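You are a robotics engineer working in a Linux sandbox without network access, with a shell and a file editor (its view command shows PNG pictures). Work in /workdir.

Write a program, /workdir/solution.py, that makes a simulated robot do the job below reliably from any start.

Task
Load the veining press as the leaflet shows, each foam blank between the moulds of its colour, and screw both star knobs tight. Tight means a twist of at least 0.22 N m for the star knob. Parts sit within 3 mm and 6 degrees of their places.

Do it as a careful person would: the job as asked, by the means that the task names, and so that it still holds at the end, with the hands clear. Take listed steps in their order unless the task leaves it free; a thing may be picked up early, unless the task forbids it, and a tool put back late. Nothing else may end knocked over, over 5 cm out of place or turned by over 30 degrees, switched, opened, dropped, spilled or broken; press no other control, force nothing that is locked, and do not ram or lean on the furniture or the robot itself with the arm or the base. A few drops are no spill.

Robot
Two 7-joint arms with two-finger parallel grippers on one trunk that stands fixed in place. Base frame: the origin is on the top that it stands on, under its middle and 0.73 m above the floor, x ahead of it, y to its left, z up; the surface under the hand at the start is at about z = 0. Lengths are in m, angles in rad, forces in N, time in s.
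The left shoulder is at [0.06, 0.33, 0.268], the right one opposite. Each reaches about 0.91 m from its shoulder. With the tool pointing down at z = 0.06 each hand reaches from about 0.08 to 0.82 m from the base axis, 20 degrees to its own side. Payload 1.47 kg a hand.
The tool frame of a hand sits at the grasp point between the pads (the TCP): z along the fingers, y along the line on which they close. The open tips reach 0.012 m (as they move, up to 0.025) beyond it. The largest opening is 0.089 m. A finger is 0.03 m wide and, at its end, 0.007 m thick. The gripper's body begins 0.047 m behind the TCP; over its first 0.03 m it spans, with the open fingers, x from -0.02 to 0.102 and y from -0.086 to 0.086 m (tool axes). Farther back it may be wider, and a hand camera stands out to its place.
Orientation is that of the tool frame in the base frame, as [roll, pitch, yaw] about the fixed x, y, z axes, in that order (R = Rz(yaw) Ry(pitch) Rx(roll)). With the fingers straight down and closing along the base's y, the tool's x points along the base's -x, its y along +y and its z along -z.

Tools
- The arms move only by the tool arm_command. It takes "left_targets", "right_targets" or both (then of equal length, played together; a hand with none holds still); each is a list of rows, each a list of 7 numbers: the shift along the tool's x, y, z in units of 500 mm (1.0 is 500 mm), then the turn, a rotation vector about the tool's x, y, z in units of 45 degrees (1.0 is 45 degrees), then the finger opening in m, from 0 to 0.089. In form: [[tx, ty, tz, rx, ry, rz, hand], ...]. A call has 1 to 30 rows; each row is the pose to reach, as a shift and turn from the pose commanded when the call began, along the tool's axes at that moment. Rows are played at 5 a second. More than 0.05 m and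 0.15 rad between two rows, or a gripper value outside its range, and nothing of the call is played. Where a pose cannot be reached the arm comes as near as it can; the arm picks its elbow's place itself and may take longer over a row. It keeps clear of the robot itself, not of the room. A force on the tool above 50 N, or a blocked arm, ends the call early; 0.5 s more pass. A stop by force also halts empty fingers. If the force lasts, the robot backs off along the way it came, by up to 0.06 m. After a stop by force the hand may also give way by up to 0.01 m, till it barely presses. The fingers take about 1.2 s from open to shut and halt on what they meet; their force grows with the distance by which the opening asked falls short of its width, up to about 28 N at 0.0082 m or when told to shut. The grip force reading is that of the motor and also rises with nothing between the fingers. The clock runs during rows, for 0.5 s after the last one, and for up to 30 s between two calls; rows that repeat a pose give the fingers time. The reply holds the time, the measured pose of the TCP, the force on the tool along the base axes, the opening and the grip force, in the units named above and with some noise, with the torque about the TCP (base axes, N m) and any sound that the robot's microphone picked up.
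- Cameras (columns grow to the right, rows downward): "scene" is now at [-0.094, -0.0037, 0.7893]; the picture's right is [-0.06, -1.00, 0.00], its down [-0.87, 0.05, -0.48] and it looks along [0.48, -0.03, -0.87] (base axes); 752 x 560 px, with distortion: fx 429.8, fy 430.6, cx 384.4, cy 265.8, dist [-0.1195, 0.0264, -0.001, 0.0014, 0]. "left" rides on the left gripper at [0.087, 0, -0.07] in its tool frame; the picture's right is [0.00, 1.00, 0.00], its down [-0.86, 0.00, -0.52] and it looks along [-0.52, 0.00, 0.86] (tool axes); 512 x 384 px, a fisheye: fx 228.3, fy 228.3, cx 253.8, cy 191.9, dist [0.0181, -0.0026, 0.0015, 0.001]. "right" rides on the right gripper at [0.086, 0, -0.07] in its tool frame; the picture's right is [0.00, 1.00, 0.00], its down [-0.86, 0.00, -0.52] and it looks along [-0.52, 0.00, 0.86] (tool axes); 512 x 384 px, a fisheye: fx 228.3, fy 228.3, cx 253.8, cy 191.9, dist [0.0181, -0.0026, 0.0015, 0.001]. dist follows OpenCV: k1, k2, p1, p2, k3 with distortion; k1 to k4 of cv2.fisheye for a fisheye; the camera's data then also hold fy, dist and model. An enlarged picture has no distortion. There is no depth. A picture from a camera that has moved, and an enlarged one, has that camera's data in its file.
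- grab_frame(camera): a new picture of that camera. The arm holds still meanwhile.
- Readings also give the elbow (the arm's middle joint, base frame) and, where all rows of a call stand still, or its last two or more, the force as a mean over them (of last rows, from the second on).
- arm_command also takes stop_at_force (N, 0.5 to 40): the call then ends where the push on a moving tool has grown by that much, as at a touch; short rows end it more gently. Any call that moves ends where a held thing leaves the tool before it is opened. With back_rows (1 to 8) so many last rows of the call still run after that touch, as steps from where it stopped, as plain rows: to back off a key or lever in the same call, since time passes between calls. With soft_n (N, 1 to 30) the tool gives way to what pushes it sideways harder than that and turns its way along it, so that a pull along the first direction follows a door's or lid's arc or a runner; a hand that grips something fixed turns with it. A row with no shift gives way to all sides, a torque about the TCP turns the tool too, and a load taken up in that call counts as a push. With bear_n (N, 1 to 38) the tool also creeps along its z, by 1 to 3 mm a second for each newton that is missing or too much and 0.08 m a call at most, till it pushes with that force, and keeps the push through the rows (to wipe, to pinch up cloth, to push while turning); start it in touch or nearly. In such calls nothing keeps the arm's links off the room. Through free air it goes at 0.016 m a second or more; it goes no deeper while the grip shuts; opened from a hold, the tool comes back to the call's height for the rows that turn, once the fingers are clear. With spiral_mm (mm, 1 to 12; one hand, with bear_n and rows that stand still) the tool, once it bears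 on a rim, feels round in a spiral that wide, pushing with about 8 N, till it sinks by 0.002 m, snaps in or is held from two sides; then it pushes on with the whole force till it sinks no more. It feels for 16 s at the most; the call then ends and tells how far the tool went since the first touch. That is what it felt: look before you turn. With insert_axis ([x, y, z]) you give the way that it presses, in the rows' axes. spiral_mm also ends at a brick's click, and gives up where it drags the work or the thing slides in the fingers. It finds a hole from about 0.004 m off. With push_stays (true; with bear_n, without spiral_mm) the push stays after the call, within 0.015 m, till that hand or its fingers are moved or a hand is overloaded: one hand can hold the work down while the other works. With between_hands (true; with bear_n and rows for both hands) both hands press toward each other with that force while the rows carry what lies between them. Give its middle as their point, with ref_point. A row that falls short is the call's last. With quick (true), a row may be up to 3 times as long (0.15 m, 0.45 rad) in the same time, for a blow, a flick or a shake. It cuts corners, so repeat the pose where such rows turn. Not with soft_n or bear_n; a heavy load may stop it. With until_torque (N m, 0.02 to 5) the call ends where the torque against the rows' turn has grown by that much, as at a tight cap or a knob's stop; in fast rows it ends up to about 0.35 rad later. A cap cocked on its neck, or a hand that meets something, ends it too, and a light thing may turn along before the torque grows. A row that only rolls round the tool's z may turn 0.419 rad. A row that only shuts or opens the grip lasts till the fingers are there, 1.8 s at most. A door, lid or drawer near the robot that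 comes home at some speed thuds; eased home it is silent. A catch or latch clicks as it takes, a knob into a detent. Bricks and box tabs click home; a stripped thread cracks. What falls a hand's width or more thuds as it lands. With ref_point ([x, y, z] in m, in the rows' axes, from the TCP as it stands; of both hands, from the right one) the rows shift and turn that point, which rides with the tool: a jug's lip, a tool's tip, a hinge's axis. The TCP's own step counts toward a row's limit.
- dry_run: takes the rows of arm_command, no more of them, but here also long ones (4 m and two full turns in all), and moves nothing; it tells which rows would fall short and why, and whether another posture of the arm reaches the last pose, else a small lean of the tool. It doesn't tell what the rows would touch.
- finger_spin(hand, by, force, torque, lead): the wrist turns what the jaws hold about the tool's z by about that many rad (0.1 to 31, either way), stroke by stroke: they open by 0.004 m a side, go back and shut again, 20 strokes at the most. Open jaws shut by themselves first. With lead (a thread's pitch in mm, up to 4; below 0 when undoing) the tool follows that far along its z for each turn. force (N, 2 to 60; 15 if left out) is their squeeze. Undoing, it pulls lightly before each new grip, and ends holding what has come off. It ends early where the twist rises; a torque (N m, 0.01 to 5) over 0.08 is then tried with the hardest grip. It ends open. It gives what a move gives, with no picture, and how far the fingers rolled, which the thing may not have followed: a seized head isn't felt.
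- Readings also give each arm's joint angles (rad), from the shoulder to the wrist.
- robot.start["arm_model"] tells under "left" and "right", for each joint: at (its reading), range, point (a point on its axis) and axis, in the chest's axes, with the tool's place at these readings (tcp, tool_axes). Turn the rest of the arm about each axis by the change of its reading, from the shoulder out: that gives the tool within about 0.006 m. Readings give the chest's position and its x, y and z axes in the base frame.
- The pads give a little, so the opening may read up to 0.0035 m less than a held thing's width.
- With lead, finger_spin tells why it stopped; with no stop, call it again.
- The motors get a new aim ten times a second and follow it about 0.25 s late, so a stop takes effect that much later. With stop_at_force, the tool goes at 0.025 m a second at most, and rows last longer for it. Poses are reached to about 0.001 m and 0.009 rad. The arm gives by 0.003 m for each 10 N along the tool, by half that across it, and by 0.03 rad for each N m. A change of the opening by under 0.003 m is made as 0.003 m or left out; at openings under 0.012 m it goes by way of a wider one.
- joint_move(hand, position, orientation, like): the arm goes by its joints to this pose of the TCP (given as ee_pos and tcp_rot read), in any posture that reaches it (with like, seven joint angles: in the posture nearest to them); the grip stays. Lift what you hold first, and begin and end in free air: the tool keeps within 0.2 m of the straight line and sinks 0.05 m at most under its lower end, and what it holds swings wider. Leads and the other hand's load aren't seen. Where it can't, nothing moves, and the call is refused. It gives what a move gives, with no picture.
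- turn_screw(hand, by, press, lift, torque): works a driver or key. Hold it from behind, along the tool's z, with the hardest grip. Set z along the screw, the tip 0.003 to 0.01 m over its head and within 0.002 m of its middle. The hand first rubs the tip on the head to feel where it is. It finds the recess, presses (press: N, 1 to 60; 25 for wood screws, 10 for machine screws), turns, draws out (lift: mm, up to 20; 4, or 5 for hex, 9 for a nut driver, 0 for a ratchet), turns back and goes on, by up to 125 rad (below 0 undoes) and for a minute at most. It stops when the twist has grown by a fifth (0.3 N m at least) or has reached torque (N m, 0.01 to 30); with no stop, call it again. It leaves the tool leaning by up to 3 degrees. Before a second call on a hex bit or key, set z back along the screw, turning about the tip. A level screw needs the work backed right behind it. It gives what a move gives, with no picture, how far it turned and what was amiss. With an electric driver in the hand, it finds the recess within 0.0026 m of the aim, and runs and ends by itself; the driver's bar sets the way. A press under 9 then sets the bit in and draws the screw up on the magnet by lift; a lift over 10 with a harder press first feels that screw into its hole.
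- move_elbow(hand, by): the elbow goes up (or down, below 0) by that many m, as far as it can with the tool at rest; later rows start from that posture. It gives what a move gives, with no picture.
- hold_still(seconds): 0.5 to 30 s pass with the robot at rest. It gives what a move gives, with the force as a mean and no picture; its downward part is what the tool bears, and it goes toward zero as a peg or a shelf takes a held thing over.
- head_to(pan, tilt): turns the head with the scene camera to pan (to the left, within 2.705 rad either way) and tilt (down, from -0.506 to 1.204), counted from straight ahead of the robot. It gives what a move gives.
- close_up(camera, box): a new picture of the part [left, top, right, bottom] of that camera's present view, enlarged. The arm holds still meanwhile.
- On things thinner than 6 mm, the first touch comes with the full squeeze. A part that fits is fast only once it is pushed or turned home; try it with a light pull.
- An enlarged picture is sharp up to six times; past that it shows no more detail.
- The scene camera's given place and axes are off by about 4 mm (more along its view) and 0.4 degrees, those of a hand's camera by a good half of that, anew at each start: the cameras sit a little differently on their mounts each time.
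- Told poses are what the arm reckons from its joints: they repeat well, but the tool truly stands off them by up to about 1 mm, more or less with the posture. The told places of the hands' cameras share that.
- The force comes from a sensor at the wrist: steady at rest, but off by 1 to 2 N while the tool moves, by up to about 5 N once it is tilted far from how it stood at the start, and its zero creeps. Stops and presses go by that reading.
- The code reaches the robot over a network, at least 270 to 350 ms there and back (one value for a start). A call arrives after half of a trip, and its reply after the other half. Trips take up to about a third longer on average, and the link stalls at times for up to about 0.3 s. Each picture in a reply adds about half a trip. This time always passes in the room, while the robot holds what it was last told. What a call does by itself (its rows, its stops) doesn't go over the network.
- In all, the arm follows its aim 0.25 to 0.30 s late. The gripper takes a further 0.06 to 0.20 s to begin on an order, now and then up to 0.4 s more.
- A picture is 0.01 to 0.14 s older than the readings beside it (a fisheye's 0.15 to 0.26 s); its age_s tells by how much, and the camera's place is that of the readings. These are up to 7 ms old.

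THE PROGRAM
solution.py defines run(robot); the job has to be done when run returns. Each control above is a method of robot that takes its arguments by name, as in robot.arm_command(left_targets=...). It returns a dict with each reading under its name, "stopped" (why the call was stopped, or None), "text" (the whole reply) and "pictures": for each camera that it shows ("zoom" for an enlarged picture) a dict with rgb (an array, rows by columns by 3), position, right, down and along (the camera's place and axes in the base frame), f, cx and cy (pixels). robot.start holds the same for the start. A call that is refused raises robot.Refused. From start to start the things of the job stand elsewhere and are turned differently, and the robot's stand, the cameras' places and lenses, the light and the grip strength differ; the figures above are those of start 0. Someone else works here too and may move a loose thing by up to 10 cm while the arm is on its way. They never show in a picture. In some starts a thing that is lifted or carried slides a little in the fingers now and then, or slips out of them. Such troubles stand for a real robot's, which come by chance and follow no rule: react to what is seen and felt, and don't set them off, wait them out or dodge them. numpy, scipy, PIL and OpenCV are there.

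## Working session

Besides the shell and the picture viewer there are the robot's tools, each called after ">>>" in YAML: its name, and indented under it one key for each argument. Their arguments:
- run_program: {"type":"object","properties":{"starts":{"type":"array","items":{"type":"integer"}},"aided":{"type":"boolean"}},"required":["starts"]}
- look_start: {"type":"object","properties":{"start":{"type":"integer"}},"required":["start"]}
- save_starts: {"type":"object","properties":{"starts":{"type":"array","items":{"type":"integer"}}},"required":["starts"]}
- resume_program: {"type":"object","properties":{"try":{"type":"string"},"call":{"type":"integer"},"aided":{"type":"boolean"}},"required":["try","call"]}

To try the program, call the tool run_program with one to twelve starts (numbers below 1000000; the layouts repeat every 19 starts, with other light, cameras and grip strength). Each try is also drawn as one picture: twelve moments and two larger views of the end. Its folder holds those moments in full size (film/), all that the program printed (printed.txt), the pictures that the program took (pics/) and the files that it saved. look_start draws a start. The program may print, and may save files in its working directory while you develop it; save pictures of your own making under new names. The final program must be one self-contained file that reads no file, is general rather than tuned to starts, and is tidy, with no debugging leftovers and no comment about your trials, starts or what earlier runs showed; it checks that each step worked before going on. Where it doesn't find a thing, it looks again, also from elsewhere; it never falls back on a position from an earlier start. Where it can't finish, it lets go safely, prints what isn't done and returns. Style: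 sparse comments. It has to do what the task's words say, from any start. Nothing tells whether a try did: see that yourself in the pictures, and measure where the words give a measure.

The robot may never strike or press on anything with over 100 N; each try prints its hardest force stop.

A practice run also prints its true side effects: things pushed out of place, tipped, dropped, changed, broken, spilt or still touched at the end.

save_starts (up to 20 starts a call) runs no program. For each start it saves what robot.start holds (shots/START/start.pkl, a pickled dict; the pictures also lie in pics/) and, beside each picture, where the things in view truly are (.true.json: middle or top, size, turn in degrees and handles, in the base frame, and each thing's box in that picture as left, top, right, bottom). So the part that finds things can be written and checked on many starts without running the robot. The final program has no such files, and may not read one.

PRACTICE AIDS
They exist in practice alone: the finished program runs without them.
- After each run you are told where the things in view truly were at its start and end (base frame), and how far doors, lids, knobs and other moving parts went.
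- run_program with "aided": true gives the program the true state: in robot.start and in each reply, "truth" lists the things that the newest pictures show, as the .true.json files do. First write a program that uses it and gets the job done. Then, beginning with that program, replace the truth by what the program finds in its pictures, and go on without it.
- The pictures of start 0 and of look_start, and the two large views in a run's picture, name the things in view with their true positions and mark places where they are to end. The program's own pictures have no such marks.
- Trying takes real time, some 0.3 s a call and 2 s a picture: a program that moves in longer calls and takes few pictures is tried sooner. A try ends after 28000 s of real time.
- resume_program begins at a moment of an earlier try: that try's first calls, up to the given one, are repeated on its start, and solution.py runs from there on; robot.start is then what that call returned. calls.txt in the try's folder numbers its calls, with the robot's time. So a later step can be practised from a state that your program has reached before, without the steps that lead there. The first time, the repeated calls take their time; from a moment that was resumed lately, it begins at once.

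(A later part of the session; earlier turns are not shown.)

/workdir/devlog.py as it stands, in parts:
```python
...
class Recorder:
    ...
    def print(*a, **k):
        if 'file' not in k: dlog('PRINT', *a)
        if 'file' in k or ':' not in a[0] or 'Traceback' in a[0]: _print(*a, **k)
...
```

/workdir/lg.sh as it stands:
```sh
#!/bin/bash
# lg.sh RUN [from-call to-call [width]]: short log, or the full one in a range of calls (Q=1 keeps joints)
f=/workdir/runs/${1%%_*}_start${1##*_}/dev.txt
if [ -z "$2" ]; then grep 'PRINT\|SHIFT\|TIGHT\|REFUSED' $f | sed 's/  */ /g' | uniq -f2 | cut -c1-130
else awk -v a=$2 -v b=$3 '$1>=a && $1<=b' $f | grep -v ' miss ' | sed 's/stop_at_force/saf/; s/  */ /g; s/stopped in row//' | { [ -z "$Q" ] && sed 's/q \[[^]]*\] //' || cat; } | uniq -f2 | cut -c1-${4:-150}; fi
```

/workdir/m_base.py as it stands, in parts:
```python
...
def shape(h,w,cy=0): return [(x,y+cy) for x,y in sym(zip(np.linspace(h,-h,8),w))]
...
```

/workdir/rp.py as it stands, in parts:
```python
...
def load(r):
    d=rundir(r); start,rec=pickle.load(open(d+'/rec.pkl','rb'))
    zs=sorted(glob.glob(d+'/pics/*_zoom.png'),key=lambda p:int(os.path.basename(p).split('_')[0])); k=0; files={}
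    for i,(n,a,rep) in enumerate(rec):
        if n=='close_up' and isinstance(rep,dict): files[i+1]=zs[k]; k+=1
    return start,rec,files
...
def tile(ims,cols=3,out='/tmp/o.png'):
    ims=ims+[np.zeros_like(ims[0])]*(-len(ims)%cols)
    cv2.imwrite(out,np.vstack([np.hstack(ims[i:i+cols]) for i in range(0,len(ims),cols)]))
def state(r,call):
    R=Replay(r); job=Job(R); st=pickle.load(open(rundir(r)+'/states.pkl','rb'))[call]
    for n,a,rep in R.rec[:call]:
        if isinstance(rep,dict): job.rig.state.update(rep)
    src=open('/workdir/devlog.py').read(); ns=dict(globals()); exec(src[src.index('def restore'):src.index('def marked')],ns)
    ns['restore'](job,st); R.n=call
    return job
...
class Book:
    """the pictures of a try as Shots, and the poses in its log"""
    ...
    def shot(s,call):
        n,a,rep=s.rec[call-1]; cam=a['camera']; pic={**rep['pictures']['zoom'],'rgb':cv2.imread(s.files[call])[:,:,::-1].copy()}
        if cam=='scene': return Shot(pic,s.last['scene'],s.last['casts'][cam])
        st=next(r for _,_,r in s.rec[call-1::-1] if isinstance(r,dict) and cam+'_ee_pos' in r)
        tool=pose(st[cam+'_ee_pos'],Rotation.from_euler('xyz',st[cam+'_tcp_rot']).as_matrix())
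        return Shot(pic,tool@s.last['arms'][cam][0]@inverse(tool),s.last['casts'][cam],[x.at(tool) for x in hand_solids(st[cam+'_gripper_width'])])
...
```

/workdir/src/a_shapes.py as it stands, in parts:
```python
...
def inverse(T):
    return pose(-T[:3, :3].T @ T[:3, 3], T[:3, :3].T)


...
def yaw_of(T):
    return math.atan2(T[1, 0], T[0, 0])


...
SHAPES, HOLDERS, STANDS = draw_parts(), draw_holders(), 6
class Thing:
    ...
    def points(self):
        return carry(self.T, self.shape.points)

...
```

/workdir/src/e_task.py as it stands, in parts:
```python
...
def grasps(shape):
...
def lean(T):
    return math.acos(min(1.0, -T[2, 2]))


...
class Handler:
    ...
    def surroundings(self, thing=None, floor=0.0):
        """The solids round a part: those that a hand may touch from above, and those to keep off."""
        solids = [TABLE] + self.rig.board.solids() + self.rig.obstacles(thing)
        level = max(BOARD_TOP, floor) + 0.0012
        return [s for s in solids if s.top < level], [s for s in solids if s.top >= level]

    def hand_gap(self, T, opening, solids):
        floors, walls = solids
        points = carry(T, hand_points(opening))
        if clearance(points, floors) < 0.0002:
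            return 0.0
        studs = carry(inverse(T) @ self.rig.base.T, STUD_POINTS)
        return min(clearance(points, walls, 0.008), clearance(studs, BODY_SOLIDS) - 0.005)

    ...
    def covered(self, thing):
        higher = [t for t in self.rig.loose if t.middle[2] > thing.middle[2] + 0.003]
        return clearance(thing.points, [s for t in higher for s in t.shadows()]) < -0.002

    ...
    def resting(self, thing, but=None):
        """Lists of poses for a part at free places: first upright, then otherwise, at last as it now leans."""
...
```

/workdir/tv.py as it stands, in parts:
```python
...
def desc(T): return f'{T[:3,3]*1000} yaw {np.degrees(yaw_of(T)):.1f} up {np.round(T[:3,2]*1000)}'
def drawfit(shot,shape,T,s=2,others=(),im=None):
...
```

```bash
cd /workdir && ./lg.sh 026_62 86 116 130 | grep -v 'MARK\|gather\|joint' ; python rp.py 026_62 90 100 101
```

```text
 86 161.6 . arm_c r 7 [231.4 241.4 137.4] F [0.2, 0.1, 0.0] Mz 0.0 w 0.0288 10.2 
 86 161.6 picked leaf blank right cost 1.53 lean 0.0 open 0.038 hold [ 7.02 0.28 23.17] r[-3136. -0.23 4.7 ]
 87 163.7 PRINT placing the leaf blank: the leaf blank slipped out
 91 169.2 base [282.43 50.9 6.1 ] r[ 0. 0. -0.47]
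 91 169.2 veins 0.0007
 91 169.2 SEAT leaf blank None
 93 171.7 veins 0.0069
 93 171.7 veins 0.0127
 93 171.7 veins 0.0067
 93 171.7 veins 0.0075
 93 171.7 scrutinize leaf blank 0.94 [286.29 89.42 46.22] r[-257.45 245.09 -13.91]
 95 179.0 . arm_c l 1 [278.1 97.3 145.9] F [-0.3, 0.4, 0.3] Mz 0.04 w 0.0381 0.2 
 97 179.0 veins -0.0001
 97 179.0 veins 0.0024
 97 179.0 scrutinize leaf blank 0.76 [288.97 87.7 42.36] r[-73.51 -28.91 6.53]
 97 179.0 inspect leaf blank True [288.97 87.7 42.36] r[-73.51 -28.91 6.53]
 99 184.1 veins -0.0045
 100 184.1 veins -0.0051
 100 184.1 veins -0.0071
 100 184.1 veins -0.0066
 100 184.1 veins -0.0061
 100 184.1 veins -0.0063
 100 184.1 veins -0.0183
 100 184.1 scrutinize leaf blank 0.77 [290.52 88.14 49.85] r[-331.71 834.68 99.39]
 100 184.1 inspect leaf blank True [290.57 88.03 51.21] r[ 32.05 -75.35 3.69]
 101 188.5 . arm_c l 1 [282.3 86.3 123. ] F [0.1, -0.4, -0.6] Mz 0.02 w 0.0381 0.1 
 102 192.1 . arm_c l 7 {'saf': 5} [282.1 87.7 73. ] F [0.1, 0.2, -0.3] Mz 0.01 w 0.0381 0.0 
 103 193.4 . arm_c l 1 [282. 87.7 73.1] F [0.1, -0.1, -0.1] Mz 0.01 w 0.024 0.1 
 104 195.0 . arm_c l 1 [282. 87.7 73. ] F [0.2, 0.0, -0.4] Mz 0.01 w 0.0381 0.0 
 104 195.0 PRINT placing the leaf blank: the fingers missed the leaf blank
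 105 196.9 . arm_c l 5 [282.2 87.3 138.5] F [0.3, 0.0, -0.4] Mz 0.02 w 0.0381 0.0 
 108 203.8 . arm_c r 1 [283. 87. 139.2] F [0.0, 0.0, 0.3] Mz 0.01 w 0.0381 0.0 
 109 203.8 veins -0.0037
 110 203.8 veins 0.0047
 110 203.8 inspect leaf blank True [291.78 87.33 53.24] r[125.5 -64.85 3.42]
 111 206.3 . arm_c r 1 [283.9 82.1 125.6] F [0.5, 0.0, 0.4] Mz 0.02 w 0.0381 0.1 
 112 208.2 . arm_c r 2 {'saf': 5} [283.6 81.3 100.2] F [0.2, 0.2, 0.3] Mz 0.02 w 0.0381 0.0 
 113 210.9 . arm_c r 6 {'saf': 5} [283.1 84.5 75.4] F [0.5, 0.2, 0.3] Mz 0.02 w 0.0381 0.0 
 114 212.4 . arm_c r 1 [283.1 84.5 75.5] F [0.6, 0.1, 0.4] Mz 0.03 w 0.024 0.1 
 115 213.7 . arm_c r 1 [283.2 84.5 75.5] F [0.5, 0.1, 0.2] Mz 0.03 w 0.0381 0.0 
 115 213.7 PRINT placing the leaf blank: the fingers missed the leaf blank
 116 215.7 . arm_c r 5 [283.8 84.7 139.7] F [0.7, 0.1, 0.2] Mz 0.02 w 0.0381 0.0 
```

```bash
cd /workdir && python rp.py 026_62 91 97 100
```

```text
(no output)
```

View /tmp/o.png

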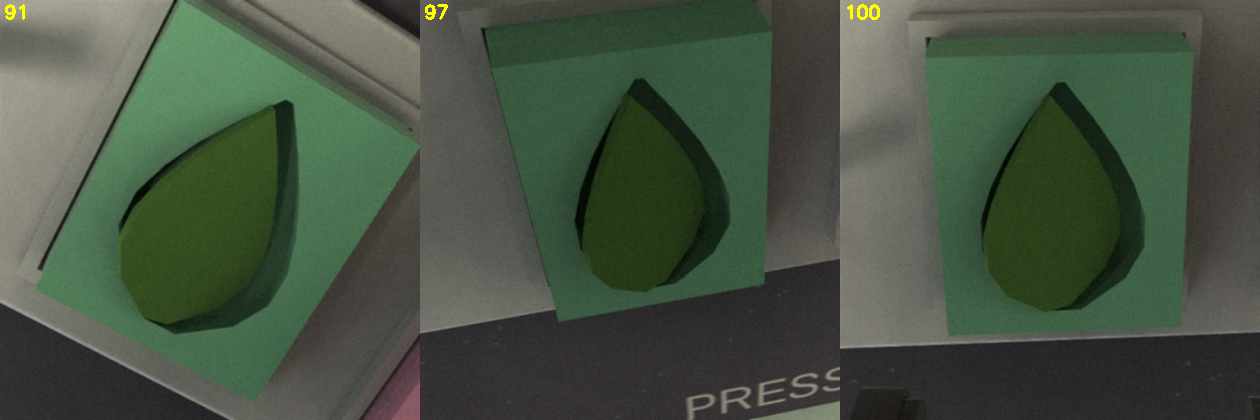

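```bash
cd /workdir && ./lg.sh 026_65 106 142 110 | grep -v 'MARK\|gather\|joint\|veins' | sed 's/F \[.*//' | tail -32; ./lg.sh 026_67 75 112 110 | grep  'inspect\|PRINT\|SHIFT\|scrut' ; python - <<'E'
from rp import *
ims=[]
for r,cs in (('026_65',(110,121,137)),('026_67',(78,87,95))):
    b=Book(r)
    for c in cs:
        c=max(k for k in b.files if k<=c); im=cv2.resize(cv2.imread(b.files[c]),(360,360)); im=np.clip(im*1.4,0,255).astype(np.uint8); cv2.putText(im,str(c),(4,18),0,0.6,(0,255,255),2); ims.append(im)
tile(ims)
E
```

```text
 106 193.5 base [282.99 100.29 5.88] r[ 0. 0. -1.03]
 106 193.5 SEAT leaf blank [-0.33 0.9 -0.55] r[ 6.8 1.87 -11.28]
 106 193.5 SHIFT petal blank False
 106 193.5 SHIFT bar False
 110 202.2 scrutinize petal blank 0.88 [346.08 294.13 25.15] r[-313.6 956.24 -444.53]
 110 202.2 inspect petal blank True [346.08 294.13 25.15] r[-313.6 956.24 -444.53]
 113 214.4 . arm_c r 1 [347.5 294. 136. ] 
 114 222.4 . arm_c r 30 {'saf': 3} [346.8 294.5 42.4] 
 115 228.9 . arm_c r 28 {'bear_n': 4} [328. 250.4 30.5] 
 116 231.3 . arm_c r 7 [327.5 248.6 132. ] 
 117 233.2 . arm_c r 1 [327.3 248.8 132.2] 
 119 233.2 scrutinize petal blank 0.0 False
 119 233.2 inspect petal blank False [328.22 252.23 25.15] r[-313.6 956.24 -444.53]
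 119 233.2 SHIFT drag petal blank True
 121 239.3 . arm_c r 1 [349.2 263.3 143.7] 
 123 239.3 inspect petal blank True [341.47 281.42 15.96] r[ 441.34 203.71 -823.38]
 124 243.8 . arm_c r 1 [342.7 257. 129.3] 
 125 247.4 . arm_c r 4 {'saf': 5} [342.2 257.1 61.9] 
 126 250.7 . arm_c r 8 {'saf': 3} [348.3 261.4 37.7] 
 127 251.8 . arm_c r 1 [348.2 261.2 37.7] 
 128 254.3 . arm_c r 4 [347.8 260.7 38.6] 
 129 256.6 . arm_c r 7 [347.8 260.2 143.9] 
 129 256.6 picked petal blank right cost 9.51 lean 0.31 open 0.042 hold [21.91 0.74 22.39] r[ -2.7 -2698.34 -4
 130 258.6 PRINT placing the petal blank: the petal blank slipped out
 133 264.6 scrutinize petal blank 0.95 [289.53 66.6 46.97] r[ 16.35 -24.37 -2.96]
 136 273.4 . arm_c r 1 [297.1 66.4 136.9] 
 138 273.4 inspect petal blank True [290.54 63.43 48.24] r[ 3.48 -38.52 2.07]
 139 275.9 . arm_c r 1 [297.6 63. 121.9] 
 140 279.6 . arm_c r 7 {'saf': 5} [297.7 63.1 70.9] 
 141 281.1 . arm_c r 1 [297.7 63.2 71. ] 
 142 282.6 . arm_c r 1 [297.7 63.2 71. ] 
 142 282.6 PRINT placing the petal blank: the fingers missed the petal blank
 75 139.0 SHIFT leaf blank False
 79 148.6 inspect leaf blank True [287.5 289.93 16.26] r[-25.37 -34.18 -0.97]
 87 174.3 scrutinize leaf blank 0.0 False
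 87 174.3 inspect leaf blank False [401.6 242.34 16.26] r[-25.37 -34.18 -0.97]
 87 174.3 SHIFT drag leaf blank True
 92 183.8 inspect leaf blank True [315.07 278.94 10.51] r[261.91 207.14 -7.09]
 95 186.9 inspect leaf blank True [316.17 279.21 11.87] r[360.17 269.81 0.84]
 95 186.9 PRINT placing the leaf blank: the leaf blank cannot be taken as planned
 100 196.5 inspect leaf blank True [314.04 279.26 12.06] r[367.97 281.01 2.56]
 105 208.6 PRINT placing the leaf blank: the fingers missed the leaf blank
 111 219.5 inspect leaf blank True [317.93 279.69 12.39] r[344.36 329.42 133.87]
 111 219.5 PRINT placing the leaf blank: the leaf blank cannot be taken as planned
```

View /tmp/o.png

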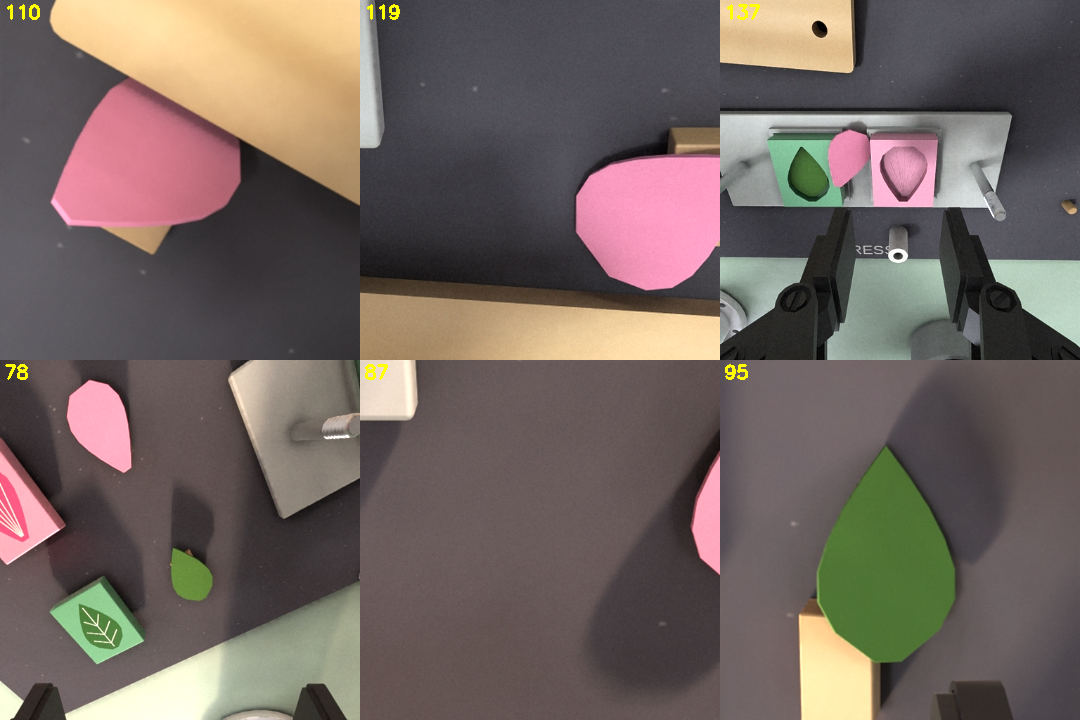

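```bash
cd /workdir && cat > t.py <<'E'
from rp import *
for r,c,name in (('026_67',75,'leaf blank'),('026_65',106,'bar')):
    job=state(r,c); rig=job.rig
    print(r,'board',desc(rig.board.T))
    for t in rig.loose:
        if 'blank' in t.shape.name or 'bar' in t.shape.name or 'upper' in t.shape.name: print(' ',t.shape.name,desc(t.T),job.covered(t))
    t=[t for t in rig.loose if t.shape.name==name][0]
    print('lowest',t.points[:,2].min(),[len(g) for g in job.resting(t,t)])
    sol=job.surroundings(t,t.points[:,2].min())
    for g in grasps(t.shape)[:40:3]:
        T=t.T@g.T; print(round(lean(T),2),round(job.hand_gap(T,g.width+.009,sol)*1000,1),end=' | ')
    print()
E
python t.py
```

```text
026_67 board [378.71  90.19   0.  ] yaw -0.2 up [   0.    0. 1000.]
  upper leaf mould [290.03 369.57   6.01] yaw 0.0 up [   0.    0. 1000.] False
  upper petal mould [390.03 369.24   6.02] yaw -0.1 up [   0.   -0. 1000.] False
  bar [438.01  13.56  15.85] yaw 4.8 up [-254.  -12.  967.] False
  leaf blank [296.8  293.61   6.  ] yaw -1.2 up [  -0.   -0. 1000.] False
  petal blank [399.43 293.87   6.  ] yaw -1.9 up [  -0.   -0. 1000.] False
lowest 0.006001667981194109 [120, 60]
1.57 0.0 | 0.79 0.0 | 0.0 0.0 | 0.79 0.0 | 1.57 0.0 | 1.05 0.0 | 0.26 0.0 | 0.52 0.0 | 1.31 0.0 | 0.21 -2.9 | 0.7 -2.9 | 0.21 -3.0 | 0.7 -2.9 | 
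026_65 board [319.31 102.55  -0.01] yaw 0.3 up [   0.    0. 1000.]
  upper petal mould [339.2  369.11   6.01] yaw -0.1 up [   0.    0. 1000.] False
  bar [384.76 207.31   7.34] yaw 5.4 up [-140.  -67.  988.] True
  upper leaf mould [238.07 370.65   6.02] yaw 0.0 up [   0.   -0. 1000.] False
  petal blank [341.07 285.73  15.99] yaw -1.6 up [   0.   -0. 1000.] False
lowest -0.0023147464963793702 [4, 2]
0.16 0.0 | 0.16 8.0 | 0.16 0.0 | 0.16 -7.7 | 0.25 8.0 | 0.25 0.0 | 0.25 -7.5 | 0.25 0.0 | 0.35 0.0 | 0.35 6.0 | 0.35 0.0 | 0.16 0.0 | 0.16 0.0 | 0.16 4.4 | 
```

```bash
cd /workdir && cat > t.py <<'E'
from rp import *
for d in sorted(glob.glob('runs/016*')+glob.glob('runs/019*')+glob.glob('runs/026*')):
    S=pickle.load(open(d+'/states.pkl','rb')); s=S[min(S)]
    E=inverse(s['base'][1])@s['board'][1]
    print(d[5:8]+'_'+d[14:],f'{E[0,3]*1000-40:.0f},{E[1,3]*1000:.0f},{yaw_of(E)*400:.0f}',end=' | ')
b=Book('026_67'); c=min(b.files); s=b.shot(c); T=b.last['board'][1]
cv2.imwrite('/tmp/o.png',drawfit(s,SHAPES['board'],T,1))
E
python t.py
```

```text
016_19 2,-1,0 | 016_20 2,-0,2 | 016_22 3,0,-4 | 016_25 -3,1,3 | 016_26 0,1,2 | 016_27 2,-1,-3 | 016_28 1,0,0 | 016_29 -3,3,4 | 016_32 -2,1,3 | 016_34 5,-3,-2 | 016_36 2,3,-2 | 016_37 -0,1,-0 | 019_38 -0,2,0 | 019_40 -2,3,-1 | 019_42 -1,0,2 | 019_43 -2,4,1 | 019_44 5,6,-2 | 019_46 -3,4,3 | 019_49 0,0,2 | 019_50 -0,0,1 | 019_52 2,-0,2 | 019_54 -4,5,0 | 026_57 -1,1,-1 | 026_58 -1,3,2 | 026_59 3,-1,1 | 026_60 -1,-1,0 | 026_61 1,1,-0 | 026_62 4,-1,-1 | 026_63 -1,3,3 | 026_64 -1,3,-2 | 026_65 -5,4,3 | 026_66 2,-1,2 | 026_67 3,-9,-0 | 026_68 -1,2,1 | 
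```

```bash
cd /workdir && ls && wc -l src/*.py && cat build.sh && cat lg.sh
```

```text
build.sh
c1.npy
dev.py
dev.txt
devlog.py
ed.py
exp.py
fuzz.py
hs.py
kin.py
lg.sh
m1.png
m2.png
m3.png
m_base.py
m_parts.py
meas.py
mfit.py
mkresume.py
mont.py
pics
resume.py
rp.py
runs
shots
solution.py
src
src_v0
src_v1
src_v2
start0
stats.py
t.py
t1.py
t2.py
t3.py
t4.py
t5.py
t6.py
t7.py
tv.py
x1.py
x2.py
xcore.py
xik.py
   315 src/a_shapes.py
   382 src/b_vision.py
   293 src/c_arm.py
   391 src/d_rig.py
   731 src/e_task.py
  2112 total
#!/bin/bash
# usage: build.sh [extra files]  -> solution.py
cd /workdir && cat src/[a-z]_*.py "$@" > solution.py && python -c "import ast;ast.parse(open('solution.py').read())"
#!/bin/bash
# lg.sh RUN [from-call to-call [width]]: short log, or the full one in a range of calls (Q=1 keeps joints)
f=/workdir/runs/${1%%_*}_start${1##*_}/dev.txt
if [ -z "$2" ]; then grep 'PRINT\|SHIFT\|TIGHT\|REFUSED' $f | sed 's/  */ /g' | uniq -f2 | cut -c1-130
else awk -v a=$2 -v b=$3 '$1>=a && $1<=b' $f | grep -v ' miss ' | sed 's/stop_at_force/saf/; s/  */ /g; s/stopped in row//' | { [ -z "$Q" ] && sed 's/q \[[^]]*\] //' || cat; } | uniq -f2 | cut -c1-${4:-150}; fi
```

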